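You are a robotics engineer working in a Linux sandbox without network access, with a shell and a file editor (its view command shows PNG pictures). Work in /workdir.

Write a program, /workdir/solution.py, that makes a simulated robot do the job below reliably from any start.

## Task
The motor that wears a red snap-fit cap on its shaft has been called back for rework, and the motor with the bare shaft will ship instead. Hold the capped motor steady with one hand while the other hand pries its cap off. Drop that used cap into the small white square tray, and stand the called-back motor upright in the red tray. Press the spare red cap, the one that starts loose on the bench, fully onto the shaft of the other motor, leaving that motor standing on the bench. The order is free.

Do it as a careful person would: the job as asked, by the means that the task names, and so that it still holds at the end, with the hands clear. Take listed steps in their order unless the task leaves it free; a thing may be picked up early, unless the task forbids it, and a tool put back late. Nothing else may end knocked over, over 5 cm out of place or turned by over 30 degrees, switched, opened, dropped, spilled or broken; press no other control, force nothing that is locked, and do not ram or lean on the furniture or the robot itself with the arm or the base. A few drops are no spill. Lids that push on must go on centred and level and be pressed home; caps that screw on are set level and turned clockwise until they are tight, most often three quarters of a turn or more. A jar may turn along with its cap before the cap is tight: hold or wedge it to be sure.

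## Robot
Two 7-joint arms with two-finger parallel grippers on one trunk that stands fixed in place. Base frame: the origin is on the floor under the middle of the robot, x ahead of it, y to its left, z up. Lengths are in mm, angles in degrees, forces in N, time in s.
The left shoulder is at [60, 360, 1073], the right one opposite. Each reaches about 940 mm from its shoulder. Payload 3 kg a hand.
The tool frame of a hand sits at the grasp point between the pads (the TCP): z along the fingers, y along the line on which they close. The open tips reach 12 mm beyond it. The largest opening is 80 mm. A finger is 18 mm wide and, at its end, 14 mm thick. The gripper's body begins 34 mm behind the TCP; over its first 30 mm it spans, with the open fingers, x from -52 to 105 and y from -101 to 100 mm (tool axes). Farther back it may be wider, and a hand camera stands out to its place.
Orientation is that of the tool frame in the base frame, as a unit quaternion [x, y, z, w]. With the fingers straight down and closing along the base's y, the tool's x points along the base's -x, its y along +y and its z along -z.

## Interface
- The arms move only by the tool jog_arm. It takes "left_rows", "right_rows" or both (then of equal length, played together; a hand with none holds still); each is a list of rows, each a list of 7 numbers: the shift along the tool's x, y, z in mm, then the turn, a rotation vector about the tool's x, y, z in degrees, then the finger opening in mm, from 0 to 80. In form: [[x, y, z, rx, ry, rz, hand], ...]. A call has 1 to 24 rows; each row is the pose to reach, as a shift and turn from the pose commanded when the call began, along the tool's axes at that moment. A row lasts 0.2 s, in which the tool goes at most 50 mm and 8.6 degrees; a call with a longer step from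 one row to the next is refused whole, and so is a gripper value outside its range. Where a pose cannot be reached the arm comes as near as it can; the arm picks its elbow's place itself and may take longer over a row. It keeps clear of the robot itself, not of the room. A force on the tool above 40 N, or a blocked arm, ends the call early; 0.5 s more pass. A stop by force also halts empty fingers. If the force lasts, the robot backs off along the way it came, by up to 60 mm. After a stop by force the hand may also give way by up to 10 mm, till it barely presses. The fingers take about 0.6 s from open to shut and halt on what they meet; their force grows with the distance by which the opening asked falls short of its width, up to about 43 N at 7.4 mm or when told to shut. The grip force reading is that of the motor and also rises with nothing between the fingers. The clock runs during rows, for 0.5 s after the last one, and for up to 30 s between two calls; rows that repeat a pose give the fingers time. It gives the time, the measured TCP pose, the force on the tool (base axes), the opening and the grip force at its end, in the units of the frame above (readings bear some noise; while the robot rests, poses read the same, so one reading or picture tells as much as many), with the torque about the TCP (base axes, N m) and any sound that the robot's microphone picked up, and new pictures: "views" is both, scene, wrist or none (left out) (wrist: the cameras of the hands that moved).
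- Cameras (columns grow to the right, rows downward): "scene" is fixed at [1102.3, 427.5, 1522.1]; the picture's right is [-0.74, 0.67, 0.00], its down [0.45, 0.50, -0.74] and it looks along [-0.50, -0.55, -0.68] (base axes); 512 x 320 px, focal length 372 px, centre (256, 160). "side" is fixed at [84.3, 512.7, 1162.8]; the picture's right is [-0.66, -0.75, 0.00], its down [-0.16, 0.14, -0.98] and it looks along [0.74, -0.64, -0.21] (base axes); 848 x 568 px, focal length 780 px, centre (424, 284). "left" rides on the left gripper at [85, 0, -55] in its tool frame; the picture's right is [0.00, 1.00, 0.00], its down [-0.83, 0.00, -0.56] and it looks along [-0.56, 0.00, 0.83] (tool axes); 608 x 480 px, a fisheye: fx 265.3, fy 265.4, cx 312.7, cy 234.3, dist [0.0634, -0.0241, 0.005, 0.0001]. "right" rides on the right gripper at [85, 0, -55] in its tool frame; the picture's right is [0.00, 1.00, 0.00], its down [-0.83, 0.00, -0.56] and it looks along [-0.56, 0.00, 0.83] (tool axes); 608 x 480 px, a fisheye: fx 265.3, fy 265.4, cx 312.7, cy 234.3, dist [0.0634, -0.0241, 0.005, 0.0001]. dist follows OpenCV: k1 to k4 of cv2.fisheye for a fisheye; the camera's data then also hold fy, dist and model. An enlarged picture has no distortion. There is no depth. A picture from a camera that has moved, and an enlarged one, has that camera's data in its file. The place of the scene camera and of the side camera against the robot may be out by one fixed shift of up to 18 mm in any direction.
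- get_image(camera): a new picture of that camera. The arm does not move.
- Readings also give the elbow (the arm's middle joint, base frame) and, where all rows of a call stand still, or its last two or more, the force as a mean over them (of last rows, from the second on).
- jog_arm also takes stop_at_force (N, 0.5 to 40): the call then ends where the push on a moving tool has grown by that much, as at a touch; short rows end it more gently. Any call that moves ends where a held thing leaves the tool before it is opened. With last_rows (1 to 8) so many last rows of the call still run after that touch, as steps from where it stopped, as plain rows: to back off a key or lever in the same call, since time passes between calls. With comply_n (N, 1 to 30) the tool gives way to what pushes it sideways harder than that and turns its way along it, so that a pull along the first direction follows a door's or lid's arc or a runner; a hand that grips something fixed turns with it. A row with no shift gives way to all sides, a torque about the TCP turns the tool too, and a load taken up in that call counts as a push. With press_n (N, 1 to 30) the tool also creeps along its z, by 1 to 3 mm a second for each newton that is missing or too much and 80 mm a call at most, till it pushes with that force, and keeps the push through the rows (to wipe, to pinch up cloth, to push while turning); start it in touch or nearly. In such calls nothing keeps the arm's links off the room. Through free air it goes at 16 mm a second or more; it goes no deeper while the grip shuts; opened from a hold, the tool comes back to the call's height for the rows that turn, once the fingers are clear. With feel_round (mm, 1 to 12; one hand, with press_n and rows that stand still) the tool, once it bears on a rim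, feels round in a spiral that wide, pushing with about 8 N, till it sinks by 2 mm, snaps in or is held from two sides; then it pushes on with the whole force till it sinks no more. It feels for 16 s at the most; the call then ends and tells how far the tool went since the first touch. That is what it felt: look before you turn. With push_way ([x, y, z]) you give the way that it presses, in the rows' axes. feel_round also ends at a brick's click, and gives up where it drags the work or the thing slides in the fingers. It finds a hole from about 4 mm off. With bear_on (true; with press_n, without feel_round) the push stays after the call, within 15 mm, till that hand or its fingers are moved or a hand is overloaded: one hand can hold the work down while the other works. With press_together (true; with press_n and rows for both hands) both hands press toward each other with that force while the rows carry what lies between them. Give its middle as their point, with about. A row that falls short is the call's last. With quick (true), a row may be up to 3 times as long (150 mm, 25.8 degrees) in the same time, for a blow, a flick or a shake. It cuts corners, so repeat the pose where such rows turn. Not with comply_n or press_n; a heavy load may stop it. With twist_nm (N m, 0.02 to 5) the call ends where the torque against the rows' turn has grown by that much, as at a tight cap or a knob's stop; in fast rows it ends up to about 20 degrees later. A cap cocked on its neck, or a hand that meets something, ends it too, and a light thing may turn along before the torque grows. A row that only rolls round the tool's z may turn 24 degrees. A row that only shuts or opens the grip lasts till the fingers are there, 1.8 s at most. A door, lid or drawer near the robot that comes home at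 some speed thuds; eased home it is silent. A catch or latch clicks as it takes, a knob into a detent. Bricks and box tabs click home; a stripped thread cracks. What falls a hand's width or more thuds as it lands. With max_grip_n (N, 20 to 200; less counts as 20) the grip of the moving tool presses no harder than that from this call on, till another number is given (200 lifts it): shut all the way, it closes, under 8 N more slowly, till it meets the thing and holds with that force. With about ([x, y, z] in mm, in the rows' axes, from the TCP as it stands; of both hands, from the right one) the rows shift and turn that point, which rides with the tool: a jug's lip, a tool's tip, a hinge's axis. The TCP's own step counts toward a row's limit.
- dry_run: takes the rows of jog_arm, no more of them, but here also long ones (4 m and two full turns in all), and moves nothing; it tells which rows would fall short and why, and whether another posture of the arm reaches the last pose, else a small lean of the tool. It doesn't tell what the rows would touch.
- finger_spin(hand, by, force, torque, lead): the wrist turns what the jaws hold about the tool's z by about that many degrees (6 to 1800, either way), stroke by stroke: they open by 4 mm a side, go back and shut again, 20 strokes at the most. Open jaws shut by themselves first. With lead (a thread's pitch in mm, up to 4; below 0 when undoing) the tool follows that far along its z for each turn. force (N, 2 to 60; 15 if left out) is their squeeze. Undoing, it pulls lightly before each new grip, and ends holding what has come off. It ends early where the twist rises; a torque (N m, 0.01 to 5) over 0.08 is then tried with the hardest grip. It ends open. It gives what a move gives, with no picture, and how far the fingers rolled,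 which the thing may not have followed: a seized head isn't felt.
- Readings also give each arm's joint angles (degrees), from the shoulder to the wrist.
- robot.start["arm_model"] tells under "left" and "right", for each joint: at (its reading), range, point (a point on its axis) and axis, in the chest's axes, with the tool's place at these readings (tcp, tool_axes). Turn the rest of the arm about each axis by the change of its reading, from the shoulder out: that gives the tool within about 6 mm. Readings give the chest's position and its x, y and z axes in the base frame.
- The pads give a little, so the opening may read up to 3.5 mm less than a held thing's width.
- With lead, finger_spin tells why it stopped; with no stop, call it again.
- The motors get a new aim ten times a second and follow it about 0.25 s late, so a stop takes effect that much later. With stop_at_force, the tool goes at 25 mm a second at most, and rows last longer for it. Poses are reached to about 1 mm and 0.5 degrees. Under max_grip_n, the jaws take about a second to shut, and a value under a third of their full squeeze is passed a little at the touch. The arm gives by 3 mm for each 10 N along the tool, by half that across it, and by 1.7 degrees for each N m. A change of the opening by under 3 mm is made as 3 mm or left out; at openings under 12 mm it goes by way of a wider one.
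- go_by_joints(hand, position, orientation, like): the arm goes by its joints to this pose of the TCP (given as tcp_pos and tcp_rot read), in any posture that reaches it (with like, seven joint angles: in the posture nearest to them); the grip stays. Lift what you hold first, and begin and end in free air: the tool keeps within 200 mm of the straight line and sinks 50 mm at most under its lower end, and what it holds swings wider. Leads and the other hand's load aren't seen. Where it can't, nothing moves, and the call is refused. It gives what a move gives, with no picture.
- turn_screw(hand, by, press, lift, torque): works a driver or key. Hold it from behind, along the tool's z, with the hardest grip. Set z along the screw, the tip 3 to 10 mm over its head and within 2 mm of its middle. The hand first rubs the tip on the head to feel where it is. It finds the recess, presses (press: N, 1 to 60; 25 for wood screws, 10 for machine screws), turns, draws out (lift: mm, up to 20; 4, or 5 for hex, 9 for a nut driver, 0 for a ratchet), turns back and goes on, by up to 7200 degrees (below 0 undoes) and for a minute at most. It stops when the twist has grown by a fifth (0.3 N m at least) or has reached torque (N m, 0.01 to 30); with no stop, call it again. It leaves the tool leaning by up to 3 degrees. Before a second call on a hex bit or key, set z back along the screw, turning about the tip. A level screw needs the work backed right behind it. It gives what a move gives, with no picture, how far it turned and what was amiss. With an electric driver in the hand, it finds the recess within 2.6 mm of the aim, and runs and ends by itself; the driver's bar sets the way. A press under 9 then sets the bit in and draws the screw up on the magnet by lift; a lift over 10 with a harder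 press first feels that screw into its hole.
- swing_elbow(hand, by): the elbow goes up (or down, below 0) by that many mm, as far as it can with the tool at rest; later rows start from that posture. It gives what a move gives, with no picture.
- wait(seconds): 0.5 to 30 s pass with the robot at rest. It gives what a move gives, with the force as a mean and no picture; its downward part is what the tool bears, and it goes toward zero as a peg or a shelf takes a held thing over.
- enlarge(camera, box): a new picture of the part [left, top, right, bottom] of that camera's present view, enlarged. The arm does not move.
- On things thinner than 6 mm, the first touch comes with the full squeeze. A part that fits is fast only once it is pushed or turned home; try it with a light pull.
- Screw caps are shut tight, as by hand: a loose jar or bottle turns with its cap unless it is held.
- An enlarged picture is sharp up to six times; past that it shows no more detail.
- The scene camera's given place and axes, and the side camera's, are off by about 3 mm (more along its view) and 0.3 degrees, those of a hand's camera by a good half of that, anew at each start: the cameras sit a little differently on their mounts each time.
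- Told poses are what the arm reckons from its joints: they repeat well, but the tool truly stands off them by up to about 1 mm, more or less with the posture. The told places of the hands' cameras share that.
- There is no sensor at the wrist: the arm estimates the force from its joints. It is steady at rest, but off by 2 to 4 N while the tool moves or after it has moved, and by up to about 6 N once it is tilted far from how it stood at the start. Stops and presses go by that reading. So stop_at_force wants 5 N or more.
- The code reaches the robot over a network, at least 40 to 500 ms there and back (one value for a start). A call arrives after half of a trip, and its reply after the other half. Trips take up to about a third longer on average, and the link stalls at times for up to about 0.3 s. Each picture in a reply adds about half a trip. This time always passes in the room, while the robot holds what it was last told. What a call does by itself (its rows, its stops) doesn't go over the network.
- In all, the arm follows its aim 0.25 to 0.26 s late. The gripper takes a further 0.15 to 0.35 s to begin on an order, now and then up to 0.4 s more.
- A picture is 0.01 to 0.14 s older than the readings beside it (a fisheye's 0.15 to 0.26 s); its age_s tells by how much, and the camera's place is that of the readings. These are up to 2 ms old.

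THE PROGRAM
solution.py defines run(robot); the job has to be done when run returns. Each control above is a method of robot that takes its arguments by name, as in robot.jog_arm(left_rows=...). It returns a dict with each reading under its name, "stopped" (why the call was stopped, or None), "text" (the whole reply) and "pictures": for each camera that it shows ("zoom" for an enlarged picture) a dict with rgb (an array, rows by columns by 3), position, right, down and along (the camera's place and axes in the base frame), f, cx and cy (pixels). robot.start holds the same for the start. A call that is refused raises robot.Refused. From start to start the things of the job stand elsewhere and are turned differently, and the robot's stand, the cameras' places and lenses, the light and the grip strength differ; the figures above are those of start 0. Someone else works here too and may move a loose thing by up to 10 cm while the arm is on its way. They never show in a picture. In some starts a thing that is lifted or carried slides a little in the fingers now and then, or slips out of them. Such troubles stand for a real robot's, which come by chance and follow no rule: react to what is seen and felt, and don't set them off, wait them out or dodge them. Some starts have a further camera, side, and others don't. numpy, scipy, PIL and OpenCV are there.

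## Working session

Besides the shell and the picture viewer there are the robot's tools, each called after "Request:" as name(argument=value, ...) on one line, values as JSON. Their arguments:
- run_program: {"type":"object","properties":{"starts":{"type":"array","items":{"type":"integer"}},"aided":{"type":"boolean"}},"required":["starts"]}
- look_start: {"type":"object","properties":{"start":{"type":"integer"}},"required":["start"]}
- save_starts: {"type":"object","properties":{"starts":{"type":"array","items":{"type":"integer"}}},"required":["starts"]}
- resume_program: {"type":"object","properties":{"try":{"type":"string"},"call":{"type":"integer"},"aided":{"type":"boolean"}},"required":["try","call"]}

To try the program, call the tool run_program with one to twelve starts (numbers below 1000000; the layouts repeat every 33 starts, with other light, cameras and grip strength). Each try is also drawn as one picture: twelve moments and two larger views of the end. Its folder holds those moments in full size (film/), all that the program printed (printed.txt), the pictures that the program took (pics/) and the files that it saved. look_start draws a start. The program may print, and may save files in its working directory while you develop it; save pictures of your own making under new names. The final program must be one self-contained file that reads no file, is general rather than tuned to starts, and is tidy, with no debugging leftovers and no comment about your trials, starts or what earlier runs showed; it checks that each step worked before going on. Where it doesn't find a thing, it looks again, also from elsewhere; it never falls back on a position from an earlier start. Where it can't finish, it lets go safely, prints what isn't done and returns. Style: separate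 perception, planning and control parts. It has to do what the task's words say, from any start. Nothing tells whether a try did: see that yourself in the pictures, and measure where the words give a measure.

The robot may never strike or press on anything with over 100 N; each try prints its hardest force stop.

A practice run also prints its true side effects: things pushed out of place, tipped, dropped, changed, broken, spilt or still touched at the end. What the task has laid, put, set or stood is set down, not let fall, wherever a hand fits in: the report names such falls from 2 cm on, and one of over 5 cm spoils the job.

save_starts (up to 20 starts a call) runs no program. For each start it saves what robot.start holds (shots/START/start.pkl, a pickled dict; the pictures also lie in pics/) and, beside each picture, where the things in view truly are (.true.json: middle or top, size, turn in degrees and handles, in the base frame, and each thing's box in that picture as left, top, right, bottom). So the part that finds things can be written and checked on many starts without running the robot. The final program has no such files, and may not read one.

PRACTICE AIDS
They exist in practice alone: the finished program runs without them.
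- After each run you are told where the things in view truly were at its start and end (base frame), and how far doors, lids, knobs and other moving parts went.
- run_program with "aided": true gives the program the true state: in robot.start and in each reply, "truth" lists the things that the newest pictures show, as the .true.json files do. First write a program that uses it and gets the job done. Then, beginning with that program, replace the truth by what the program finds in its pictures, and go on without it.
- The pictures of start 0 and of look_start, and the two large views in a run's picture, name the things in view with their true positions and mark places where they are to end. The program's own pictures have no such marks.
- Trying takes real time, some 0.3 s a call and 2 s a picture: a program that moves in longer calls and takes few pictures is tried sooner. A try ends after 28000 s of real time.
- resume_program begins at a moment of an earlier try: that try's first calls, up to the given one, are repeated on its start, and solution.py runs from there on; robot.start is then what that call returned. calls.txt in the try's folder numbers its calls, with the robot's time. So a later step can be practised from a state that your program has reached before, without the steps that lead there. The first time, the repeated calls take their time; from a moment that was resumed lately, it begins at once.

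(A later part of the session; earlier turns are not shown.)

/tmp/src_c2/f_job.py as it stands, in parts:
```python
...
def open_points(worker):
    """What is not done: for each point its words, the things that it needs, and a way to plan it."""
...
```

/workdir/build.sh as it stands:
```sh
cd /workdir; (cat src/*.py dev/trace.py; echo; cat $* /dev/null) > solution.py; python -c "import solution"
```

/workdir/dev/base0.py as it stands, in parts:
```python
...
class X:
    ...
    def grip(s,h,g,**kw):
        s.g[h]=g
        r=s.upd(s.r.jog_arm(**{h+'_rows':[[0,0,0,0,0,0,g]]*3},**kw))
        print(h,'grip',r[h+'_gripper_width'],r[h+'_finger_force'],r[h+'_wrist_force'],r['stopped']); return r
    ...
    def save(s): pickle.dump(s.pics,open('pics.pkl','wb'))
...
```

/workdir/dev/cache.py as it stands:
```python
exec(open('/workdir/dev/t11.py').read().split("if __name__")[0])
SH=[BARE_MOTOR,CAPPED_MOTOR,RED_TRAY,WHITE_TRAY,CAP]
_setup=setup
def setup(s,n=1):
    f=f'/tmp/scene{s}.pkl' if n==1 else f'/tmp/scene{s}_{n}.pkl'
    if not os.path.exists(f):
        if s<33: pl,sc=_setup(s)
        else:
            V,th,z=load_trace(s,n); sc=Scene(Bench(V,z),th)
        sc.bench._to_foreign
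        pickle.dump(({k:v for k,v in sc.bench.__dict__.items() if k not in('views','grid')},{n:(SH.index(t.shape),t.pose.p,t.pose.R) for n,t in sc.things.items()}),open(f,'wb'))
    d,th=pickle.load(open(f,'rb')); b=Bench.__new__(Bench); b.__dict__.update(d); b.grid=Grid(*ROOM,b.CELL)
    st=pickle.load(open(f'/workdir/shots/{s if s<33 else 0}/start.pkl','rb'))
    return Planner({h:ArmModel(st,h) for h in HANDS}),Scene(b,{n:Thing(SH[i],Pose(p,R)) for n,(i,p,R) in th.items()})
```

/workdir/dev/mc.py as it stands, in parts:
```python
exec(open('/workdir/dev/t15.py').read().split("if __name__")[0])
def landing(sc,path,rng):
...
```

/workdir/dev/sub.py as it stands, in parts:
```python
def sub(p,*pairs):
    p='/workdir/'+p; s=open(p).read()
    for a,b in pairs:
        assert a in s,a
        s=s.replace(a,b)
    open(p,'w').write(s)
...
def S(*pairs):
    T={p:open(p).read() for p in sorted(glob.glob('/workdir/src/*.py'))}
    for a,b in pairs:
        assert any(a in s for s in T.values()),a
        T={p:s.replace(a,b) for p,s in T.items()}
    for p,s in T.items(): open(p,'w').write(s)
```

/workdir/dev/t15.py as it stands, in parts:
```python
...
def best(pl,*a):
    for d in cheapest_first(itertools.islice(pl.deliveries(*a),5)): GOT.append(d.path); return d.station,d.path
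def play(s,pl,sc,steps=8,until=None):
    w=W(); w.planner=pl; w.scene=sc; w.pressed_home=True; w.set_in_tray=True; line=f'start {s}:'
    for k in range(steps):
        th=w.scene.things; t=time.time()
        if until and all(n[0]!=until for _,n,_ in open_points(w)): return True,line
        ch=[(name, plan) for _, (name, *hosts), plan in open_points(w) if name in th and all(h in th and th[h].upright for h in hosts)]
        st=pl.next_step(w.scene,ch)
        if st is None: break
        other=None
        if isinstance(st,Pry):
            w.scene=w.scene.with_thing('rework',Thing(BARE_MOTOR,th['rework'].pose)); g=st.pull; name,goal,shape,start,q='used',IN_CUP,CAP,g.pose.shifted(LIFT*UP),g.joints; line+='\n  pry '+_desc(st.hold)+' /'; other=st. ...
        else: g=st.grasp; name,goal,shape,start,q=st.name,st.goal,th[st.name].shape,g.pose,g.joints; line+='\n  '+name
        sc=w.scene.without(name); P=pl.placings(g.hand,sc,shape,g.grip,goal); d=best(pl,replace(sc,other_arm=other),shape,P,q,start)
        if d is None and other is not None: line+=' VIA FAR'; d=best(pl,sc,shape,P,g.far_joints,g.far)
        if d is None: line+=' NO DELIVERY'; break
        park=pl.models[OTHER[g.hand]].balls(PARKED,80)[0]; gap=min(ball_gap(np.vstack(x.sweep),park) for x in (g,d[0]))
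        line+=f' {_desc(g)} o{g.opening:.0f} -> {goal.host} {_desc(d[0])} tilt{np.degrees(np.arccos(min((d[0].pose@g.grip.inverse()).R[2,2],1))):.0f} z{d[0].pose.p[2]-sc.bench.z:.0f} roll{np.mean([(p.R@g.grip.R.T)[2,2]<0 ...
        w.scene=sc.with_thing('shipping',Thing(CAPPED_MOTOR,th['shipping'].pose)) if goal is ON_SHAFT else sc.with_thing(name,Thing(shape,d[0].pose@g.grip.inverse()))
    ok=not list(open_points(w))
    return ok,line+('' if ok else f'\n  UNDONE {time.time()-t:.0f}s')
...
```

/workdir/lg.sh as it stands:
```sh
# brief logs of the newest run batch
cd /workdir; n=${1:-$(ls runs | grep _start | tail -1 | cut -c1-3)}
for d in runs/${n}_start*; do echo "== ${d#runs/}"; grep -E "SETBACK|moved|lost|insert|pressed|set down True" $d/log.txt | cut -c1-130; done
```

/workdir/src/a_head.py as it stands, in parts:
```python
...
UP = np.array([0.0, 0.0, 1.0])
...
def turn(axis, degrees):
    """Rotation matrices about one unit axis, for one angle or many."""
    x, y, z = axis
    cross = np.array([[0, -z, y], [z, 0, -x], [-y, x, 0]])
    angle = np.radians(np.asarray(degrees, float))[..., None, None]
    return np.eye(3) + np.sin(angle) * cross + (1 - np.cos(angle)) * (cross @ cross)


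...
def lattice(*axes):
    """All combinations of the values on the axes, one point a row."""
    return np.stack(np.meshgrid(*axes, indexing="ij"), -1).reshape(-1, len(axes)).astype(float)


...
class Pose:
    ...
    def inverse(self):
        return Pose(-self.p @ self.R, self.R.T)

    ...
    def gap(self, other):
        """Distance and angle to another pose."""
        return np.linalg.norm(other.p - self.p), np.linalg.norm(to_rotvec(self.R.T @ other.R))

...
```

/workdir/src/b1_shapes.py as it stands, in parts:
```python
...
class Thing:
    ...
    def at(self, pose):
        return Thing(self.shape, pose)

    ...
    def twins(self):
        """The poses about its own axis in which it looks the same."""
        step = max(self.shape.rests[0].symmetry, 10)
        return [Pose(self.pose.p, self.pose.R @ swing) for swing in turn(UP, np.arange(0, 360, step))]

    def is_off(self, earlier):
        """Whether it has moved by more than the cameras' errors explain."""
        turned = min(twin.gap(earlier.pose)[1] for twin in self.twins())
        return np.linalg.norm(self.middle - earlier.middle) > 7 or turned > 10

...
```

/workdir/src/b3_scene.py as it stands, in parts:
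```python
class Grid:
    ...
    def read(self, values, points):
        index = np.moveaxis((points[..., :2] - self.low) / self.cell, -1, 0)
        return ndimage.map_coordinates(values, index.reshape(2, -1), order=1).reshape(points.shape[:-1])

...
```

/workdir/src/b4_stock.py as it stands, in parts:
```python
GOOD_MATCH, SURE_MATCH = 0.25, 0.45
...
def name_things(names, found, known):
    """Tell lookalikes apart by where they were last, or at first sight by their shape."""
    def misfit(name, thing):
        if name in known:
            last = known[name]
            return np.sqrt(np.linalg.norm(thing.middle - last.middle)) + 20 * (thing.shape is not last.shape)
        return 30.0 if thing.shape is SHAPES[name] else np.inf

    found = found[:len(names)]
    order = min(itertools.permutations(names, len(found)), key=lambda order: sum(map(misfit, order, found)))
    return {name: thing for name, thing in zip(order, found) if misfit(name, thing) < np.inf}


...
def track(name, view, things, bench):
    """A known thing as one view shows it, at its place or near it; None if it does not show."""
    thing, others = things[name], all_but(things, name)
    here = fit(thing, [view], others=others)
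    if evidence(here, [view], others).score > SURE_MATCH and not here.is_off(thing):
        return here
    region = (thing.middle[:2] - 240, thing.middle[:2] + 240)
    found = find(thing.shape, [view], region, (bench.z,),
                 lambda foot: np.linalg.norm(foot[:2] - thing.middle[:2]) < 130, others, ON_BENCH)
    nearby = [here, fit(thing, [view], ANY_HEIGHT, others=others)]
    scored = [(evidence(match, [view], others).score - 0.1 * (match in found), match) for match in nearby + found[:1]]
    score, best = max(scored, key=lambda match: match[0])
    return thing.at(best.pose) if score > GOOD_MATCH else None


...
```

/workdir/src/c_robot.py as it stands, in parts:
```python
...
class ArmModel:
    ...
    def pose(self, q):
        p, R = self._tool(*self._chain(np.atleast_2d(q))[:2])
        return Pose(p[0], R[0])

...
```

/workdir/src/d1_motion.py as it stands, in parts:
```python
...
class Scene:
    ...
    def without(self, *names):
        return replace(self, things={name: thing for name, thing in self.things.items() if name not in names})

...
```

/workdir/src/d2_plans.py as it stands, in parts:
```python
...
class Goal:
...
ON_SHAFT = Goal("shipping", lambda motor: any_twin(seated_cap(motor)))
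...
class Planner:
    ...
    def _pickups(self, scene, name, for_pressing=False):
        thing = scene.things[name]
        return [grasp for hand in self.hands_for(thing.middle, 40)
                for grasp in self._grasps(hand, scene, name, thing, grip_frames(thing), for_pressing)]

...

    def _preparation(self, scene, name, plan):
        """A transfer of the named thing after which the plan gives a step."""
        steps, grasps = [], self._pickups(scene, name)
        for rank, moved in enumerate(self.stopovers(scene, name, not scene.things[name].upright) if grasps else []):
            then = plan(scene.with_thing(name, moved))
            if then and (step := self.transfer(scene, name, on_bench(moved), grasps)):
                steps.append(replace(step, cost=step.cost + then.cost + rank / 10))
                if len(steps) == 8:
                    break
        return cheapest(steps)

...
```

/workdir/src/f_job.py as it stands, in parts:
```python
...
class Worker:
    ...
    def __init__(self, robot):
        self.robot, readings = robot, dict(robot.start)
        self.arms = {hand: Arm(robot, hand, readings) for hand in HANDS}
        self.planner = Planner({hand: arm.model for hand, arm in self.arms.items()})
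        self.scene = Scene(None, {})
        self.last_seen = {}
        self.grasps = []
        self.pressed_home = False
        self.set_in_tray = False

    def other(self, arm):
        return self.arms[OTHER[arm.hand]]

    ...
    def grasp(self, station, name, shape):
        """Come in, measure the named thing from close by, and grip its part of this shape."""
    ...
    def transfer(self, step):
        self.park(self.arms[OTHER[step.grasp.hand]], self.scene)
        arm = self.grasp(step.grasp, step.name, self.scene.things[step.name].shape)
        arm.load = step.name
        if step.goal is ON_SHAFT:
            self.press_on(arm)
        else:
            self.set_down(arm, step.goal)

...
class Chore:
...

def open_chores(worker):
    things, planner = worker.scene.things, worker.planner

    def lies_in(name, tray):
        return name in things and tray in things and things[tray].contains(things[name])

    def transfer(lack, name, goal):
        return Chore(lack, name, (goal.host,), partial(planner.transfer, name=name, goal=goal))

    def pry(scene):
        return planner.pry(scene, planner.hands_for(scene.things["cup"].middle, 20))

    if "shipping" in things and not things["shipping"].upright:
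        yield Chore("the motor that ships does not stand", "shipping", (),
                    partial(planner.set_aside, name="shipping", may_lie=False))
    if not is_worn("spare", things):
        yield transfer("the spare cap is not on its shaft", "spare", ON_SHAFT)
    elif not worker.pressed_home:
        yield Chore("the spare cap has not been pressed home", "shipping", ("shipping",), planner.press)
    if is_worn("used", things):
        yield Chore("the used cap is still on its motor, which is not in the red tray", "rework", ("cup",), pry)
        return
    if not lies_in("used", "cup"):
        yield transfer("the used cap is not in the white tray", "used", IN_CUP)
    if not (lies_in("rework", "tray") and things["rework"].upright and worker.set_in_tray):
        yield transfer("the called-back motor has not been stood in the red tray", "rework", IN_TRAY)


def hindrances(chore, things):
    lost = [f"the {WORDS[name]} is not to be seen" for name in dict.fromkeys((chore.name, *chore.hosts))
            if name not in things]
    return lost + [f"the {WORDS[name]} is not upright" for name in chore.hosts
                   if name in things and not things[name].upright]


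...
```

```bash
cd /workdir && sed -n 1,19p runs/023_start168/log.txt | cut -c1-160; cat dev/drop.py; grep -c . runs/023_start168/calls.txt; ls runs/023_start168/film; ls runs | head -20; ls runs/ | grep -v _start
```

```text
1 t45 survey z788.7 n8 tray[884  11 811] rework*[691  82 831] shipping[577   5 830] cup[ 630 -324  809] spare[ 801 -157  802]
2 t45 step spare->shipping r [ 801. -159.  810.] az90 lean37A h17 c1.8
3 t69 glance spare
4 t71 glance spare
5 t71 grasp spare [-1.1  1.   0. ]
6 t87 glance None
7 t89 DROP spare at [617. -24. 106.] tilt 0
8 t89 SETBACK Setback dropped on purpose
9 t122 survey z788.7 n6 tray[884  11 812] rework*[691  82 831] cup[ 630 -324  810] shipping[617  41 832] spare[625 -31 802]
10 t122 step spare->shipping l [624. -33. 809.] az60 lean37A h17 c1.6
11 t148 glance spare
12 t150 glance spare
13 t150 grasp spare [-0.9  1.8  0. ]
14 t164 glance None
15 t168 glance shipping
16 t168 in hand [ 0.2 -0.1  1.6] [-0.   0.1 -0. ] e0.88
17 t169 glance shipping
18 t169 in hand [0.1 0.  0.4] [-0.  -0.5 -0. ] e0.91
19 t169 aim

_jog0=Arm._jog; _drops={}; _rng=np.random.default_rng(); _W=[]
_init0=Worker.__init__
def _init(self,robot): _init0(self,robot); _W.append(self)
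Worker.__init__=_init
def _jog(self,poses,**o):
    if self.load and not o and len(poses)>8 and _drops.get(self.load,0)<1 and _rng.random()<0.7:
        _drops[self.load]=_drops.get(self.load,0)+1
        k=int(_rng.integers(1,len(poses)-4)); poses=poses[:k+4]; w=_W[0]
        rows=[[*self.aim.to_local(p.p),*to_rotvec(self.aim.R.T@p.R),0 if i<k else min(self.width+14,80)] for i,p in enumerate(poses)]
        self._take(self.robot.jog_arm(**{f"{self.hand}_rows":np.round(rows,3).tolist()})); self.aim=poses[-1]
        at=poses[k+1]@self.grip.inverse()
        trace(f"DROP {self.load} at {np.round(at.p-w.scene.bench.z*UP)} tilt {np.degrees(np.arccos(min(at.R[2,2],1))):.0f}",w)
        self.opening=rows[-1][-1]; self.readings[f"{self.hand}_gripper_width"]=0.0
        return "dropped on purpose"
    return _jog0(self,poses,**o)
Arm._jog=_jog
277
00_0s.png
01_19s.png
02_44s.png
03_87s.png
04_110s.png
05_148s.png
06_219s.png
07_260s.png
08_327s.png
09_414s.png
10_484s.png
11_575s.png
002_start17
004_start0
005_start0
006_start0
007_start0
008_start0
008_start4
008_start5
009_start0
009_start17
009_start18
009_start20
009_start21
009_start27
009_start30
009_start32
009_start4
009_start5
009_start7
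009_start8
```

```bash
cd /workdir && python -c "
from PIL import Image
ims=[Image.open(f'runs/023_start168/film/{n}.png') for n in ('02_44s','03_87s','04_110s')]
print(ims[0].size)
w,h=ims[0].size
m=Image.new('RGB',(w*3,h))
for i,im in enumerate(ims): m.paste(im,(i*w,0))
m.save('pics/m.png')"
```

```text
(640, 400)
```

View /workdir/pics/m.png

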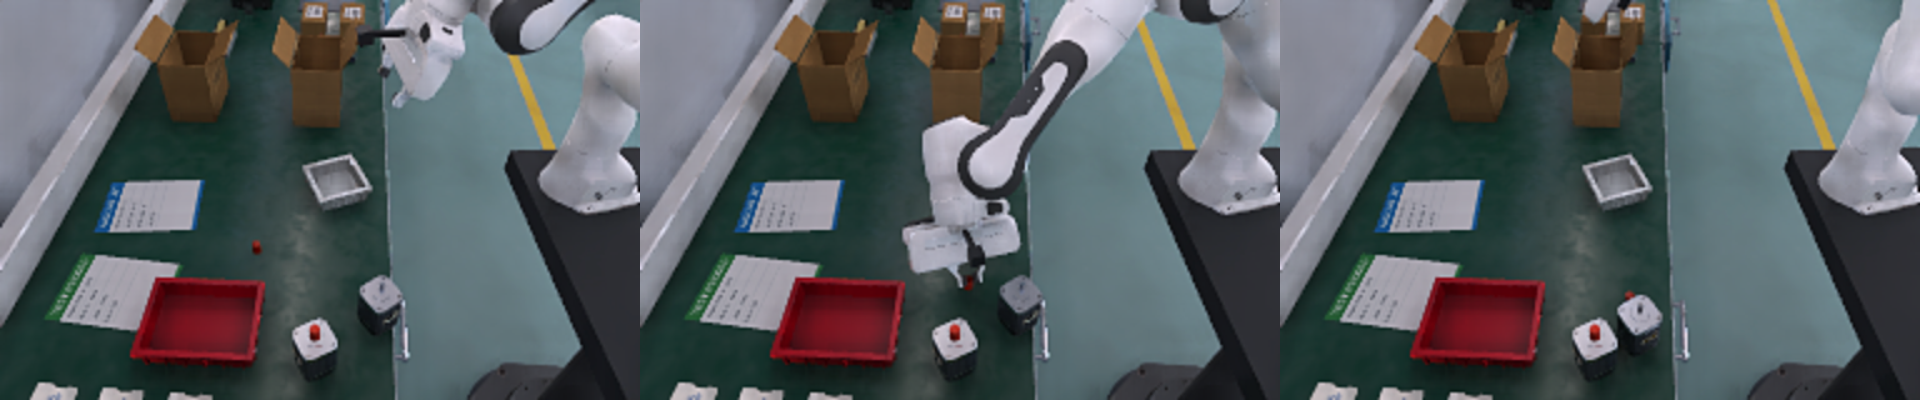

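```bash
cd /workdir && cp -r src /tmp/src_c3 && cat dev/sub.py && python - <<'EOF'
exec(open('/workdir/dev/sub.py').read())
S(('''    def is_off(self, earlier):
        """Whether it has moved by more than the cameras' errors explain."""
        turned = min(twin.gap(earlier.pose)[1] for twin in self.twins())
''','''    def turned_like(self, earlier):
        return self.at(min(self.twins(), key=lambda twin: twin.gap(earlier.pose)[1]))

    def is_off(self, earlier):
        """Whether it has moved by more than the cameras' errors explain."""
        turned = self.turned_like(earlier).pose.gap(earlier.pose)[1]
'''),
('''    return {name: thing for name, thing in zip(order, found) if misfit(name, thing) < np.inf}
''','''    return {name: thing.turned_like(known.get(name, thing))
            for name, thing in zip(order, found) if misfit(name, thing) < np.inf}
'''),
('''    return thing.at(best.pose) if score > GOOD_MATCH else None
''','''    return thing.at(best.pose).turned_like(thing) if score > GOOD_MATCH else None
'''),
('''    def _preparation(self, scene, name, plan):
''','''    def put_back(self, scene, name, place):
        """A transfer that leaves the thing standing and turned as it was at this place."""
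        spots = [(place @ Pose(np.array([x, y, 0]), turn(UP, yaw)), np.hypot(x, y) / 5 + abs(yaw) / 4)
                 for x, y, yaw in lattice([0, -16, 16], [0, -16, 16], [0, -12, 12])]
        to_own_frame = scene.things[name].pose.inverse()
        grasps = [replace(grasp, grip=to_own_frame @ grasp.pose) for grasp in self._pickups(scene, name)]
        return self.transfer(scene, name, Goal(None, lambda _: spots), grasps)

    def _preparation(self, scene, name, plan):
'''),
('''        self.set_in_tray = False

''','''        self.set_in_tray = False
        self.left_place = None    # where the motor that ships stood before it was moved to make room

'''),
('''        arm.load = step.name
        if step.goal is ON_SHAFT:
''','''        arm.load, thing = step.name, self.scene.things[step.name]
        if step.name == "shipping" and (self.left_place or thing.upright):
            gripped_twin = thing.pose.inverse() @ arm.pose @ arm.grip.inverse()
            self.left_place = (self.left_place or thing.pose) @ gripped_twin
        if step.goal is ON_SHAFT:
'''),
('''def open_chores(worker):
    things, planner''','''def task_chores(worker):
    things, planner'''),
('''def hindrances(chore, things):
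''','''def tidying_chores(worker):
    motor, place = worker.scene.things.get("shipping"), worker.left_place
    if motor and place and np.any(np.greater(motor.pose.gap(place), (35, 20))):
        yield Chore("the motor that ships is not back in its place", "shipping", (),
                    partial(worker.planner.put_back, name="shipping", place=place))


def open_chores(worker):
    return list(task_chores(worker)) or list(tidying_chores(worker))


def hindrances(chore, things):
'''))
EOF
grep -n "arm.grip = " src/f_job.py
```

```text
def sub(p,*pairs):
    p='/workdir/'+p; s=open(p).read()
    for a,b in pairs:
        assert a in s,a
        s=s.replace(a,b)
    open(p,'w').write(s)
import glob
def S(*pairs):
    T={p:open(p).read() for p in sorted(glob.glob('/workdir/src/*.py'))}
    for a,b in pairs:
        assert any(a in s for s in T.values()),a
        T={p:s.replace(a,b) for p,s in T.items()}
    for p,s in T.items(): open(p,'w').write(s)
113:        arm.grip = held.pose.inverse() @ arm.pose
150:        arm.grip = station.grip @ pose.inverse() @ arm.pose
```

```bash
cd /workdir && python - <<'EOF'
exec(open('/workdir/dev/sub.py').read())
sub('dev/t15.py',
("w.set_in_tray=True; line","w.set_in_tray=True; w.left_place=None; line"),
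("if until and all(n[0]!=until for _,n,_ in open_points(w))","if until and all(c.name!=until for c in open_chores(w))"),
("ch=[(name, plan) for _, (name, *hosts), plan in open_points(w) if name in th and all(h in th and th[h].upright for h in hosts)]","ch=[(c.name,c.plan) for c in open_chores(w) if not hindrances(c,th)]"),
("        sc=w.scene.without(name); P=","        if name=='shipping': w.left_place=(w.left_place or th[name].pose)@th[name].pose.inverse()@g.pose@g.grip.inverse()\n        sc=w.scene.without(name); P="),
("    ok=not list(open_points(w))","        if name=='shipping': line+=f' AWAY {np.round(w.scene.things[name].pose.gap(w.left_place))}'\n    ok=not open_chores(w)"))
EOF
sh build.sh; export OMP_NUM_THREADS=1; (timeout 550 python dev/t15.py 7 139 > /tmp/a.txt 2>&1 & timeout 550 python dev/t15.py 27 159 168_9 > /tmp/b.txt 2>&1; wait); cat /tmp/a.txt /tmp/b.txt | cut -c1-230
```

```text
start 7:
  pry l [714. 200. 871.] az-54 lean67A h67 c2.4 / r [724. 185. 913.] az96 lean60A h17 c1.7 o34 -> cup r [ 813. -122.  833.] az100 lean30A h17 c5.7 tilt30 z30 roll0.00 top165 8s
  rework l [716. 182. 872.] az36 lean30A h67 c1.3 o80 -> tray l [884. 160. 875.] az21 lean30A h67 c2.3 tilt0 z72 roll0.00 top138 4s
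  shipping l [766.  17. 872.] az9 lean30A h67 c1.1 o80 -> None l [661.  49. 872.] az4 lean30A h67 c0.7 tilt0 z70 roll0.00 top104 11s AWAY [110.   5.]
  spare r [871. -10. 826.] az20 lean30A h21 c6.8 o34 -> shipping r [669.  49. 918.] az24 lean30A h21 c0.9 tilt0 z115 roll0.00 top150 3s
  shipping r [671.  40. 872.] az94 lean45A h67 c1.1 o80 -> None r [777.   9. 872.] az99 lean45A h67 c1.3 tilt0 z69 roll0.00 top103 1s AWAY [0. 0.]
start 139:
  pry l [715. 200. 872.] az-54 lean67A h67 c2.4 / r [724. 184. 913.] az96 lean60A h17 c1.7 o34 -> cup r [ 814. -123.  833.] az100 lean30A h17 c5.8 tilt30 z30 roll0.00 top144 9s
  rework l [716. 181. 873.] az36 lean38A h67 c1.2 o80 -> tray l [884. 160. 875.] az21 lean38A h67 c2.2 tilt0 z72 roll0.00 top138 4s
  shipping l [767.  16. 873.] az9 lean30A h67 c1.1 o80 -> None l [661.  49. 873.] az4 lean30A h67 c0.7 tilt0 z70 roll0.00 top104 11s AWAY [111.   4.]
  spare r [871. -11. 827.] az20 lean30A h21 c6.7 o34 -> shipping r [669.  49. 919.] az24 lean30A h21 c0.9 tilt0 z115 roll0.00 top150 3s
  shipping r [671.  40. 873.] az94 lean45A h67 c1.1 o80 -> None r [778.   8. 873.] az99 lean45A h67 c1.3 tilt0 z69 roll0.00 top103 1s AWAY [0. 0.]
start 27:
  pry l [691. 305. 858.] az-124 lean60A h67 c2.9 / r [684. 294. 899.] az46 lean67A h17 c1.9 o34 -> cup r [ 917. -116.  836.] az20 lean38A h17 c8.5 tilt30 z47 roll0.00 top143 9s
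  rework l [680. 288. 859.] az56 lean37A h67 c1.0 o80 -> tray l [878. 171. 863.] az19 lean38A h67 c2.2 tilt0 z73 roll0.00 top139 4s
  shipping l [697.  -4. 859.] az33 lean30A h67 c0.9 o80 -> None l [692.  66. 859.] az28 lean30A h67 c0.6 tilt0 z70 roll0.00 top104 14s AWAY [69.  5.]
  spare r [880.  -9. 810.] az10 lean45A h17 c6.2 o34 -> shipping r [698.  69. 900.] az28 lean45A h17 c1.3 tilt0 z111 roll0.00 top147 6s
  shipping l [691.  65. 859.] az28 lean38A h67 c0.9 o80 -> None l [697.  -4. 859.] az33 lean38A h67 c0.6 tilt0 z70 roll0.00 top104 1s AWAY [0. 0.]
start 159:
  pry l [695. 308. 858.] az-125 lean52A h67 c2.1 / r [685. 293. 899.] az75 lean68A h17 c1.5 o34 -> cup r [ 915. -119.  845.] az40 lean68A h17 c10.5 tilt0 z56 roll0.00 top161 17s
  rework l [680. 287. 859.] az55 lean38A h67 c0.9 o80 -> tray l [879. 169. 862.] az19 lean38A h67 c2.2 tilt0 z72 roll0.00 top138 4s
  shipping l [698.  -5. 859.] az33 lean30A h67 c0.9 o80 -> None l [711. -73. 859.] az17 lean30A h67 c0.6 tilt0 z70 roll0.00 top104 18s AWAY [72. 16.]
  spare l [881. -11. 813.] az-14 lean45A h21 c11.0 o34 -> shipping l [718. -69. 904.] az-23 lean45A h21 c1.2 tilt0 z115 roll0.00 top152 4s
  shipping l [711. -73. 859.] az17 lean38A h67 c1.0 o80 -> None l [697.  -5. 859.] az33 lean37A h67 c0.6 tilt0 z70 roll0.00 top104 1s AWAY [0. 0.]
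start 168_9:
  spare l [624. -33. 809.] az60 lean37A h17 c1.6 o34 -> shipping l [616.  40. 900.] az59 lean38A h17 c0.8 tilt0 z112 roll0.00 top157 3s
  shipping l [608.  36. 859.] az29 lean38A h67 c1.0 o80 -> None l [589. -80. 858.] az83 lean38A h67 c0.9 tilt0 z69 roll0.00 top103 37s AWAY [114.  54.]
  pry r [698.  67. 857.] az114 lean75A h67 c3.9 / VIA FAR l [689.  82. 900.] az-6 lean45A h17 c2.5 o34 -> cup l [ 629. -323.  837.] az-40 lean45A h17 c7.9 tilt0 z48 roll0.00 top250 15s
  rework l [682.  78. 858.] az24 lean45A h67 c1.2 o80 -> tray l [873.  12. 862.] az-5 lean45A h67 c2.6 tilt0 z74 roll0.00 top140 3s
  shipping r [600. -71. 858.] az173 lean38A h67 c0.9 o80 -> None r [622.  33. 859.] az119 lean38A h67 c0.7 tilt0 z70 roll0.00 top104 1s AWAY [0. 0.]
```

Request:
run_program(starts=[172,192,169,170,171,173])

```text
start 172: the program ran to its end; ended at 369 s after 172 calls; force stops 0; side effects: none; picture: runs/025_start172/film.png
truly, at the start (base frame, mm): finished motor middle [724.0, 188.0, 846.0], turned -54.0 degrees; shaft cap middle [723.0, 187.0, 908.0], turned -54.0 degrees; white counting cup middle [815.0, -135.0, 824.0], turned -63.0 degrees; red rework tray top [893.0, 164.0, 808.0], turned -174.0 degrees; finished motor middle [774.0, 19.0, 846.0], turned 99.0 degrees; front carton flap middle [751.0, -516.0, 989.0], turned to 143.7 degrees (shut 0.0, open 150.0); motor shaft middle [775.0, 19.0, 903.0], turned to -0.0 degrees (shut 0.0, open 360.0)
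truly, at the end (base frame, mm): finished motor middle [868.0, 160.0, 850.0], turned -69.0 degrees; shaft cap middle [816.0, -120.0, 816.0], turned 3.0 degrees; white counting cup middle [815.0, -135.0, 824.0], turned -63.0 degrees; finished motor middle [776.0, 20.0, 846.0], turned 99.0 degrees; front carton flap middle [751.0, -516.0, 989.0], turned to 143.7 degrees (shut 0.0, open 150.0)
truly, parts that move: front carton flap turns from 0 (shut) to 150 (open) degrees: 143.7 at the start, 143.7 to 143.7 on the way, 143.7 at the end; motor shaft turns from 0 (shut) to 360 (open) degrees: -0 at the start, -0 to -0 on the way, 0 at the end; back carton flap turns from 0 (shut) to 150 (open) degrees: 126.8 at the start, 126.8 to 126.8 on the way, 126.8 at the end; packing bench left drawer slides from 0 (shut) to 340 (open) mm: 49.1 at the start, 49.1 to 49.1 on the way, 49.1 at the end; blow-off box blow button slides from 0 (shut) to 4 (open) mm: -0 at the start, -0 to -0 on the way, -0 at the end; blow-off box power switch turns from 0 (shut) to 90 (open) degrees: 0 at the start, 0 to 0 on the way, 0 at the end; front carton flap turns from 0 (shut) to 150 (open) degrees: 143.7 at the start, 143.7 to 143.7 on the way, 143.7 at the end; front carton flap turns from 0 (shut) to 150 (open) degrees: 122.8 at the start, 122.8 to 122.8 on the way, 122.8 at the end
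The job is done.

start 192: the program ran to its end; ended at 389 s after 176 calls; force stops 0; side effects: none; picture: runs/025_start192/film.png
truly, at the start (base frame, mm): finished motor middle [685.0, 296.0, 833.0], turned -34.0 degrees; shaft cap middle [685.0, 295.0, 895.0], turned -34.0 degrees; white counting cup middle [942.0, -120.0, 811.0], turned -164.0 degrees; red rework tray top [888.0, 173.0, 795.0], turned -176.0 degrees; finished motor middle [705.0, 0.0, 833.0], turned -147.0 degrees; motor shaft middle [705.0, 1.0, 891.0], turned to 0.0 degrees (shut 0.0, open 360.0); front carton flap middle [768.0, -514.0, 984.0], turned to 122.4 degrees (shut 0.0, open 150.0); shaft cap middle [882.0, -10.0, 803.0], turned 96.0 degrees; shipping carton middle [844.0, -506.0, 873.0], turned -84.0 degrees; back carton flap middle [924.0, -498.0, 981.0], turned to 131.2 degrees (shut 0.0, open 150.0)
truly, at the end (base frame, mm): finished motor middle [870.0, 158.0, 837.0], turned -95.0 degrees; shaft cap middle [913.0, -130.0, 807.0], turned -41.0 degrees; white counting cup middle [942.0, -120.0, 811.0], turned -164.0 degrees; red rework tray top [894.0, 159.0, 795.0], turned -175.0 degrees; finished motor middle [705.0, 1.0, 833.0], turned -147.0 degrees; front carton flap middle [768.0, -514.0, 984.0], turned to 122.4 degrees (shut 0.0, open 150.0)
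truly, parts that move: motor shaft turns from 0 (shut) to 360 (open) degrees: 0 at the start, 0 to 0 on the way, 0 at the end; front carton flap turns from 0 (shut) to 150 (open) degrees: 122.4 at the start, 122.4 to 139 on the way, 122.4 at the end; back carton flap turns from 0 (shut) to 150 (open) degrees: 131.2 at the start, 131.2 to 131.2 on the way, 131.2 at the end; blow-off box blow button slides from 0 (shut) to 4 (open) mm: -0 at the start, -0 to -0 on the way, -0 at the end; packing bench left drawer slides from 0 (shut) to 340 (open) mm: 0 at the start, 0 to 0 on the way, 0 at the end; front carton flap turns from 0 (shut) to 150 (open) degrees: 122.4 at the start, 122.4 to 122.4 on the way, 122.4 at the end; front carton flap turns from 0 (shut) to 150 (open) degrees: 139 at the start, 139 to 139 on the way, 139 at the end; blow-off box power switch turns from 0 (shut) to 90 (open) degrees: 0 at the start, 0 to 0 on the way, 0 at the end
The job is done.

start 169: the program ran to its end; ended at 373 s after 152 calls; force stops 0; side effects: none; picture: runs/025_start169/film.png
truly, at the start (base frame, mm): finished motor middle [516.0, 508.0, 838.0], turned 147.0 degrees; shaft cap middle [517.0, 509.0, 900.0], turned 147.0 degrees; white counting cup middle [894.0, 233.0, 816.0], turned -33.0 degrees; red rework tray top [645.0, 685.0, 800.0], turned -136.0 degrees; finished motor middle [735.0, 430.0, 838.0], turned -46.0 degrees; front carton flap middle [881.0, 2.0, 981.0], turned to 142.5 degrees (shut 0.0, open 150.0); motor shaft middle [734.0, 429.0, 895.0], turned to -0.0 degrees (shut 0.0, open 360.0); red rework tray middle [644.0, 685.0, 818.0], turned -136.0 degrees; shaft cap middle [711.0, 494.0, 808.0], turned 129.0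 degrees; desiccant sachet middle [546.0, 797.0, 800.0]
truly, at the end (base frame, mm): finished motor middle [645.0, 685.0, 842.0], turned -165.0 degrees; shaft cap middle [879.0, 238.0, 808.0], turned 21.0 degrees; white counting cup middle [894.0, 233.0, 816.0], turned -33.0 degrees; red rework tray top [645.0, 685.0, 800.0], turned -136.0 degrees; finished motor middle [735.0, 430.0, 838.0], turned -46.0 degrees; motor shaft middle [645.0, 686.0, 899.0], turned to -0.0 degrees (shut 0.0, open 360.0); red rework tray middle [645.0, 685.0, 818.0], turned -136.0 degrees
truly, parts that move: front carton flap turns from 0 (shut) to 150 (open) degrees: 142.5 at the start, 142.5 to 142.5 on the way, 142.5 at the end; motor shaft turns from 0 (shut) to 360 (open) degrees: -0 at the start, -0 to -0 on the way, -0 at the end; packing bench left drawer slides from 0 (shut) to 340 (open) mm: 0 at the start, 0 to 0 on the way, 0 at the end; blow-off box blow button slides from 0 (shut) to 4 (open) mm: -0 at the start, -0 to -0 on the way, -0 at the end; back carton flap turns from 0 (shut) to 150 (open) degrees: 147.5 at the start, 147.5 to 147.5 on the way, 147.5 at the end; back carton flap turns from 0 (shut) to 150 (open) degrees: 147.5 at the start, 147.5 to 147.5 on the way, 147.5 at the end; front carton flap turns from 0 (shut) to 150 (open) degrees: 142.5 at the start, 142.5 to 142.5 on the way, 142.5 at the end; front carton flap turns from 0 (shut) to 150 (open) degrees: 120.7 at the start, 120.7 to 120.7 on the way, 120.7 at the end
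The job is done.

start 170: the program ran to its end; ended at 429 s after 184 calls; force stops 0; side effects: none; picture: runs/025_start170/film.png
truly, at the start (base frame, mm): finished motor middle [723.0, 90.0, 835.0], turned -171.0 degrees; shaft cap middle [723.0, 91.0, 897.0], turned -171.0 degrees; white counting cup middle [879.0, -369.0, 813.0], turned -174.0 degrees; red rework tray top [841.0, 131.0, 797.0], turned -83.0 degrees; finished motor middle [647.0, -245.0, 835.0], turned -145.0 degrees; motor shaft middle [646.0, -244.0, 892.0], turned to -0.0 degrees (shut 0.0, open 360.0); front carton flap middle [742.0, -542.0, 976.0], turned to 148.5 degrees (shut 0.0, open 150.0); red rework tray middle [841.0, 131.0, 815.0], turned -83.0 degrees; shipping carton middle [828.0, -533.0, 875.0], turned -84.0 degrees; desiccant sachet middle [887.0, 308.0, 797.0]; packing bench left drawer middle [770.0, 64.0, 682.0], slid to 0.0 (shut 0.0, open 340.0)
truly, at the end (base frame, mm): finished motor middle [840.0, 152.0, 839.0], turned -173.0 degrees; shaft cap middle [887.0, -342.0, 805.0], turned 56.0 degrees; white counting cup middle [879.0, -369.0, 813.0], turned -174.0 degrees; finished motor middle [647.0, -245.0, 835.0], turned -145.0 degrees; front carton flap middle [742.0, -542.0, 976.0], turned to 148.5 degrees (shut 0.0, open 150.0)
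truly, parts that move: motor shaft turns from 0 (shut) to 360 (open) degrees: -0 at the start, -0 to 1.6 on the way, -0 at the end; front carton flap turns from 0 (shut) to 150 (open) degrees: 148.5 at the start, 148.5 to 148.5 on the way, 148.5 at the end; packing bench left drawer slides from 0 (shut) to 340 (open) mm: 0 at the start, 0 to 0 on the way, 0 at the end; back carton flap turns from 0 (shut) to 150 (open) degrees: 147.8 at the start, 147.8 to 147.8 on the way, 147.8 at the end; front carton flap turns from 0 (shut) to 150 (open) degrees: 148.5 at the start, 148.5 to 148.5 on the way, 148.5 at the end; front carton flap turns from 0 (shut) to 150 (open) degrees: 146.5 at the start, 146.5 to 146.5 on the way, 146.5 at the end; back carton flap turns from 0 (shut) to 150 (open) degrees: 147.8 at the start, 147.8 to 147.8 on the way, 147.8 at the end; back carton flap turns from 0 (shut) to 150 (open) degrees: 119.1 at the start, 119.1 to 119.1 on the way, 119.1 at the end
Setback: the called-back motor did not come to rest where it should
The job is done.

start 171: the program ran to its end; ended at 332 s after 135 calls; force stops 0; side effects: none; picture: runs/025_start171/film.png
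truly, at the start (base frame, mm): finished motor middle [735.0, 130.0, 849.0], turned -16.0 degrees; shaft cap middle [735.0, 129.0, 911.0], turned -16.0 degrees; white counting cup middle [788.0, -396.0, 827.0], turned 96.0 degrees; red rework tray top [847.0, -62.0, 811.0], turned -83.0 degrees; finished motor middle [631.0, -154.0, 849.0], turned -121.0 degrees; motor shaft middle [630.0, -153.0, 906.0], turned to -0.0 degrees (shut 0.0, open 360.0); blow-off box blow button middle [863.0, 397.0, 861.0], slid to -0.0 (shut 0.0, open 4.0); red rework tray middle [847.0, -62.0, 829.0], turned -83.0 degrees; desiccant sachet middle [946.0, 97.0, 811.0]; blow-off box power switch middle [866.0, 480.0, 861.0], turned to 0.0 degrees (shut 0.0, open 90.0)
truly, at the end (base frame, mm): finished motor middle [846.0, -61.0, 853.0], turned -8.0 degrees; shaft cap middle [782.0, -400.0, 818.0], turned -156.0 degrees; white counting cup middle [788.0, -396.0, 827.0], turned 96.0 degrees; finished motor middle [631.0, -154.0, 849.0], turned -121.0 degrees; front carton flap middle [623.0, -702.0, 995.0], turned to 135.3 degrees (shut 0.0, open 150.0); shipping carton middle [704.0, -711.0, 889.0], turned -96.0 degrees
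truly, parts that move: motor shaft turns from 0 (shut) to 360 (open) degrees: -0 at the start, -0 to -0 on the way, -0 at the end; blow-off box blow button slides from 0 (shut) to 4 (open) mm: -0 at the start, -0 to -0 on the way, -0 at the end; blow-off box power switch turns from 0 (shut) to 90 (open) degrees: 0 at the start, 0 to 0 on the way, 0 at the end; front carton flap turns from 0 (shut) to 150 (open) degrees: 135.3 at the start, 135.3 to 135.3 on the way, 135.3 at the end; packing bench left drawer slides from 0 (shut) to 340 (open) mm: 0 at the start, 0 to 0 on the way, 0 at the end; blow-off box guard lid turns from 0 (shut) to 100 (open) degrees: -0 at the start, -0 to -0 on the way, -0 at the end; front carton flap turns from 0 (shut) to 150 (open) degrees: 135.3 at the start, 135.3 to 135.3 on the way, 135.3 at the end; back carton flap turns from 0 (shut) to 150 (open) degrees: 135.3 at the start, 135.3 to 135.3 on the way, 135.3 at the end
The job is done.

start 173: the program ran to its end; ended at 309 s after 141 calls; force stops 0; side effects: none; picture: runs/025_start173/film.png
truly, at the start (base frame, mm): finished motor middle [589.0, 261.0, 846.0], turned 46.0 degrees; shaft cap middle [590.0, 260.0, 908.0], turned 46.0 degrees; white counting cup middle [643.0, -416.0, 824.0], turned 86.0 degrees; red rework tray top [867.0, 61.0, 808.0], turned -180.0 degrees; finished motor middle [605.0, -223.0, 846.0], turned -45.0 degrees; motor shaft middle [604.0, -224.0, 904.0], turned to 0.0 degrees (shut 0.0, open 360.0); front carton flap middle [658.0, -601.0, 991.0], turned to 140.5 degrees (shut 0.0, open 150.0); back carton flap middle [827.0, -600.0, 988.0], turned to 147.5 degrees (shut 0.0, open 150.0); shaft cap middle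 [828.0, -110.0, 817.0], turned 90.0 degrees; shipping carton middle [741.0, -600.0, 887.0], turned -90.0 degrees; desiccant sachet middle [886.0, 231.0, 809.0]; red rework tray middle [867.0, 61.0, 827.0], turned -180.0 degrees; blow-off box blow button middle [768.0, 519.0, 858.0], slid to -0.0 (shut 0.0, open 4.0)
truly, at the end (base frame, mm): finished motor middle [867.0, 60.0, 850.0], turned -90.0 degrees; shaft cap middle [656.0, -437.0, 821.0], turned 26.0 degrees; white counting cup middle [643.0, -416.0, 824.0], turned 86.0 degrees; red rework tray top [867.0, 61.0, 808.0], turned -180.0 degrees; finished motor middle [605.0, -223.0, 846.0], turned -45.0 degrees; front carton flap middle [658.0, -601.0, 991.0], turned to 140.5 degrees (shut 0.0, open 150.0)
truly, parts that move: motor shaft turns from 0 (shut) to 360 (open) degrees: 0 at the start, 0 to 0.2 on the way, -0 at the end; front carton flap turns from 0 (shut) to 150 (open) degrees: 140.5 at the start, 140.5 to 140.5 on the way, 140.5 at the end; back carton flap turns from 0 (shut) to 150 (open) degrees: 147.5 at the start, 147.5 to 147.5 on the way, 147.5 at the end; blow-off box blow button slides from 0 (shut) to 4 (open) mm: -0 at the start, -0 to -0 on the way, -0 at the end; back carton flap turns from 0 (shut) to 150 (open) degrees: 147.5 at the start, 147.5 to 147.5 on the way, 147.5 at the end; front carton flap turns from 0 (shut) to 150 (open) degrees: 140.5 at the start, 140.5 to 140.5 on the way, 140.5 at the end; front carton flap turns from 0 (shut) to 150 (open) degrees: 123.9 at the start, 123.9 to 123.9 on the way, 123.9 at the end; back carton flap turns from 0 (shut) to 150 (open) degrees: 142.7 at the start, 142.7 to 142.7 on the way, 142.7 at the end
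The job is done.
```

```bash
cd /workdir && sh lg.sh 025; grep -n -B8 -A14 SETBACK runs/025_start170/log.txt | cut -c1-200; ls -d runs/024*
```

```text
== 025_start169
11 t105 insert [0. 0.] [0.3 0.4 1.9] [ 0.3 -1.4  4. ]
12 t112 pressed [0.1 0.6 0.9] [ 1.4 -3.5  0.7] snap
20 t169 set down True [0.2 0.6 1.3] [ 0.4 -0.5 -7.6]
40 t329 set down True [ 0.7 -0.2  2. ] [ 0.6 -0.6 -7.8]
== 025_start170
12 t115 insert [0. 0.] [ 0.5 -0.4 21.6] [ 3.1 -0.4  5.1]
13 t120 insert [0.7 0. ] [-0.5  0.1  2. ] [ 1.  -0.4  8.5]
14 t127 pressed [-1.4  0.2  0.6] [ 5.  -1.3  5.7] snap
33 t276 set down True [-0.4  0.1 10.7] [-2.1  0.1  2.8]
34 t276 SETBACK Setback the called-back motor did not come to rest where it should
40 t298 set down True [-0.8  0.8  2.9] [-1.  -0.2 -6. ]
49 t388 set down True [-0.7 -0.4  4.3] [-0.1 -0.5 -4.6]
== 025_start171
12 t113 insert [0. 0.] [0.5 0.2 2. ] [0.7 0.3 3.6]
13 t121 pressed [-0.2  0.   0.8] [ 1.5  0.1 -0.5] snap
33 t277 set down True [-0.2  0.5  3.1] [-0.5  1.5 -7.5]
== 025_start172
15 t160 moved rework [-70. -34.  -1.]
24 t194 set down True [-0.2 -0.1  3.5] [ 1.3 -0.7 -5.4]
31 t232 set down True [-0.7 -1.   1.9] [-0.5 -1.3 -5.4]
42 t272 insert [0. 0.] [-0.1 -0.2 21.1] [-0.4  0.1  2.1]
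43 t277 insert [0.7 0. ] [0.2 0.2 1.6] [-0.4  0.1  4.8]
44 t286 pressed [0.5 0.  0.2] [1.1 1.1 3.3] snap
51 t319 set down True [ 0.4 -0.  -0.7] [-0.3  0.5 -5.4]
== 025_start173
12 t101 insert [0. 0.] [ 0.2 -0.   1.5] [-0.8  1.3  3.3]
13 t107 pressed [-0.4  0.2  0.5] [ 0.9  0.9 -2.6] snap
33 t261 set down True [-1.4 -0.3  1.8] [-1.8 -1.9 -6.6]
== 025_start192
21 t194 moved tray [  7. -14.   1.]
27 t208 set down True [-0.4  0.8  3.5] [ 1.  -1.3 -6.9]
34 t248 set down True [-0.4  0.4  1.5] [ 0.5 -1.  -6.8]
45 t291 insert [0. 0.] [ 0.   0.4 22.8] [-0.5  0.7  2.2]
46 t296 insert [0.7 0. ] [0.3 0.3 3.1] [-2.9  0.7  7.1]
47 t304 pressed [0.8 0.1 1.8] [-2.4  0.5  3. ] snap
54 t340 set down True [-0.4  0.2  0.5] [ 2.2 -1.9 -4. ]
26-26 t224 set down False [-0.4  0.   0.5] [ 2.8 -0.7  0. ]
27-27 t241 step rework->tray l [714.  91. 862.] az9 lean30A h67 c1.0
28-28 t249 glance rework
29-29 t252 glance rework
30-30 t252 grasp rework [ 1.3 -0.4  0.4]
31-31 t270 glance tray
32-32 t270 in hand [-0.3  1.4  0.8] [-0.1 -0.3  0.1] e0.95
33-33 t276 set down True [-0.4  0.1 10.7] [-2.1  0.1  2.8]
34:34 t276 SETBACK Setback the called-back motor did not come to rest where it should
35-35 t285 glance None
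36-36 t289 glance None
37-37 t289 in hand [-1.2 -0.3 -7.2] [ 0.1 -0.2  0. ] e0.90
38-38 t292 glance None
39-39 t292 in hand [ 0.2 -0.2  0. ] [0.1 0.  0. ] e0.91
40-40 t298 set down True [-0.8  0.8  2.9] [-1.  -0.2 -6. ]
41-41 t333 survey z791.0 n6 tray[844 130 812] rework[690 -10 833] shipping*[ 649 -244  834] cup[ 880 -370  812] used~[ 889 -343  802]
42-42 t333 step rework->tray l [680. -10. 861.] az-1 lean30A h67 c1.0
43-43 t355 glance rework
44-44 t357 glance rework
45-45 t357 grasp rework [-0.8  0.9  1.7]
46-46 t377 glance None
47-47 t382 glance tray
48-48 t382 in hand [0.5 1.3 1. ] [-0.  -0.4  0. ] e0.93ls: cannot access 'runs/024*': No such file or directory
```

```bash
cd /workdir && for d in runs/01[4-7]_start17 runs/*_start50 runs/*_start83; do echo "== $d"; ls $d | tr '\n' ' ' | cut -c1-200; echo; cat $d/printed.txt | cut -c1-250 | tail -12; done; ls dev; tail -60 runs/017_start17/solution.py
```

```text
== runs/015_start17
calls.txt film film.png log.txt pics printed.txt solution.py v1.pkl v2.pkl v3.pkl v4.pkl v5.pkl v6.pkl v7.pkl 

[ True] [-19.7]
[-1.  -0.6  1. ]
touch False [-0.4  0.1  0. ]
moved [ 0.9  0.5 -0. ]
width 0.0 [-0.7  0.3 -3. ]
== runs/016_start17
calls.txt film film.png printed.txt solution.py 

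['stopped', 'text', 't', 'left_tcp_pos', 'left_tcp_rot', 'left_wrist_force', 'left_mean force', 'left_wrist_torque', 'left_gripper_width', 'left_finger_force', 'left_joint angles', 'left_elbow', 'right_tcp_pos', 'right_tcp_rot', 'right_wrist_force', 
Traceback (most recent call last):
  File "solution.py", line 2092, in run
    arm.move(arm.aim.shifted(90*UP)); mid=Pose(arm.aim.p,tool_axes(0,0,True)); arm.move(mid,pose.shifted(90*UP)); arm.move(pose.shifted(35*UP))
                                                                               ~~~~~~~~^^^^^^^^^^^^^^^^^^^^^^^^^
  File "solution.py", line 1629, in move
    raise Setback(stopped or f"the {self.hand} hand fell short by {distance:.0f} mm")
<run_path>.Setback: the left hand fell short by 51 mm
== runs/017_start17
calls.txt film film.png pics printed.txt solution.py 

[[ -24.8    7.8   -0.   122.8   -0.    49.4 -115.8]] [ True]
touch False [-0.3  0.5 -0.3]
width 0.0 [ 0.  -0.7 -0.3]
== runs/*_start50

== runs/*_start83

arms.py
base0.py
cache.py
col.py
common.py
crop.py
drop.py
e1.py
e2.py
e3.py
e4.py
e5.py
e6.py
e7.py
e8.py
grid.py
hulls.py
kin0.py
mc.py
mc.sh
paths.py
reg.py
reg.sh
show.py
sub.py
t1.py
t10.py
t11.py
t12.py
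t13.py
t14.py
t15.py
t16.py
t2.py
t3.py
t30.py
t31.py
t32.py
t33.py
t34.py
t35.py
t4.py
t5.py
t6.py
t7.py
t8.py
t9.py
trace.py
wall.py
        worker.do(step)
    return True


def run(robot):
    worker = Worker(robot)
    for _ in range(12):
        try:
            worker.let_go()
            worker.survey()
            if unaccounted(worker.scene.things):
                worker.survey()
            if not work(worker):
                break
        except (Setback, robot.Refused) as setback:
            print("Setback:", setback)
            trace(f"SETBACK {setback}", worker)
    try:
        worker.let_go()
        for arm in worker.arms.values():
            worker.park(arm, worker.scene)
    except (Setback, robot.Refused) as setback:
        print("Setback:", setback)
    undone = [words for words, _, _ in open_points(worker)]
    print("Not done: " + "; ".join(undone) + "." if undone else "The job is done.")


import pickle, time
_n = [0, time.time()]
np.set_printoptions(precision=1, suppress=True, linewidth=200)
def _desc(st):
    z=st.pose.R[:,2]; return f"{st.hand[0]} {np.round(st.pose.p)} az{azimuth(z):.0f} lean{np.degrees(np.arccos(-z[2])):.0f}{'A' if st.pose.R[2,0]>0 else 'B'} h{(st.grip.p+3*st.grip.R[:,2])[2]:.0f} c{st.cost:.1f}"
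def trace(text, worker, views=(), step=None):
    SH=[BARE_MOTOR,CAPPED_MOTOR,RED_TRAY,WHITE_TRAY,CAP]; _n[0]+=1; th=worker.scene.things
    if isinstance(step,Pry): text+=' pry '+_desc(step.hold)+' / '+_desc(step.pull)
    elif isinstance(step,Press): text+=' press '+_desc(step.grasp)
    elif step: text+=f' {step.name}->{step.goal.host} '+_desc(step.grasp)
    if text=='survey': text+=f' z{worker.scene.bench.z:.1f} n{len(views)} '+' '.join(f"{n}{'*' if t.shape is CAPPED_MOTOR else ''}{'' if t.upright else '~'}{np.round(t.middle).astype(int)}" for n,t in th.items())
    with open('log.txt','a') as f: print(_n[0],f"t{worker.arms['left'].readings['t']:.0f}",text,file=f)
    if views: pickle.dump(([{k:(cv2.imencode('.png',x.astype(np.uint8))[1] if k=='rgb' else (x.p,x.R) if k=='camera' else x) for k,x in v.__dict__.items() if k in('rgb','size','camera','eye','focal','centre','bend','robot_balls')} for v in views],{n:(SH.index(t.shape),t.pose.p,t.pose.R) for n,t in th.items()},worker.scene.bench.z),open(f'v{_n[0]}.pkl','wb'))


def run(robot):
    rd=dict(robot.wait(seconds=0.5)); z=801.
    arm=Arm.__new__(Arm); arm.robot,arm.hand,arm.readings=robot,'left',rd; arm.aim=arm.pose; arm.opening=60; arm.heard=''
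    arm.model=ArmModel(robot.start,'left')
    c=np.array([551,710,z]); out=heading(44); side=heading(-46)
    corner=c-75*out+100*side; d=unit(out-side); az=azimuth(d)
    arm.move(arm.aim.shifted(120*UP))
    for ahead in (True,False):
        pose=Pose(corner+d*8+30*UP,tool_axes(az,0,ahead)); q,ok=arm.model.solve([pose.shifted(150*UP)]); print(q,ok)
        if ok[0]: break
    arm.swing(q); arm.move(pose.shifted(35*UP))
    print('touch',arm.feel_to(pose,6),arm.pose.p-pose.p)
    arm.set_opening(0); print('width',arm.width,arm.force); robot.get_image(camera='left')
    if arm.width>5:
        for k in range(5):
            try: arm.move(arm.aim.shifted(50*UP+d*15*k),speed=8)
            except Setback as e: print(e); break
            finally: print(k,arm.width,arm.force); robot.get_image(camera='scene')ls: cannot access 'runs/*_start50': No such file or directory
cat: 'runs/*_start50/printed.txt': No such file or directory
ls: cannot access 'runs/*_start83': No such file or directory
cat: 'runs/*_start83/printed.txt': No such file or directory
```

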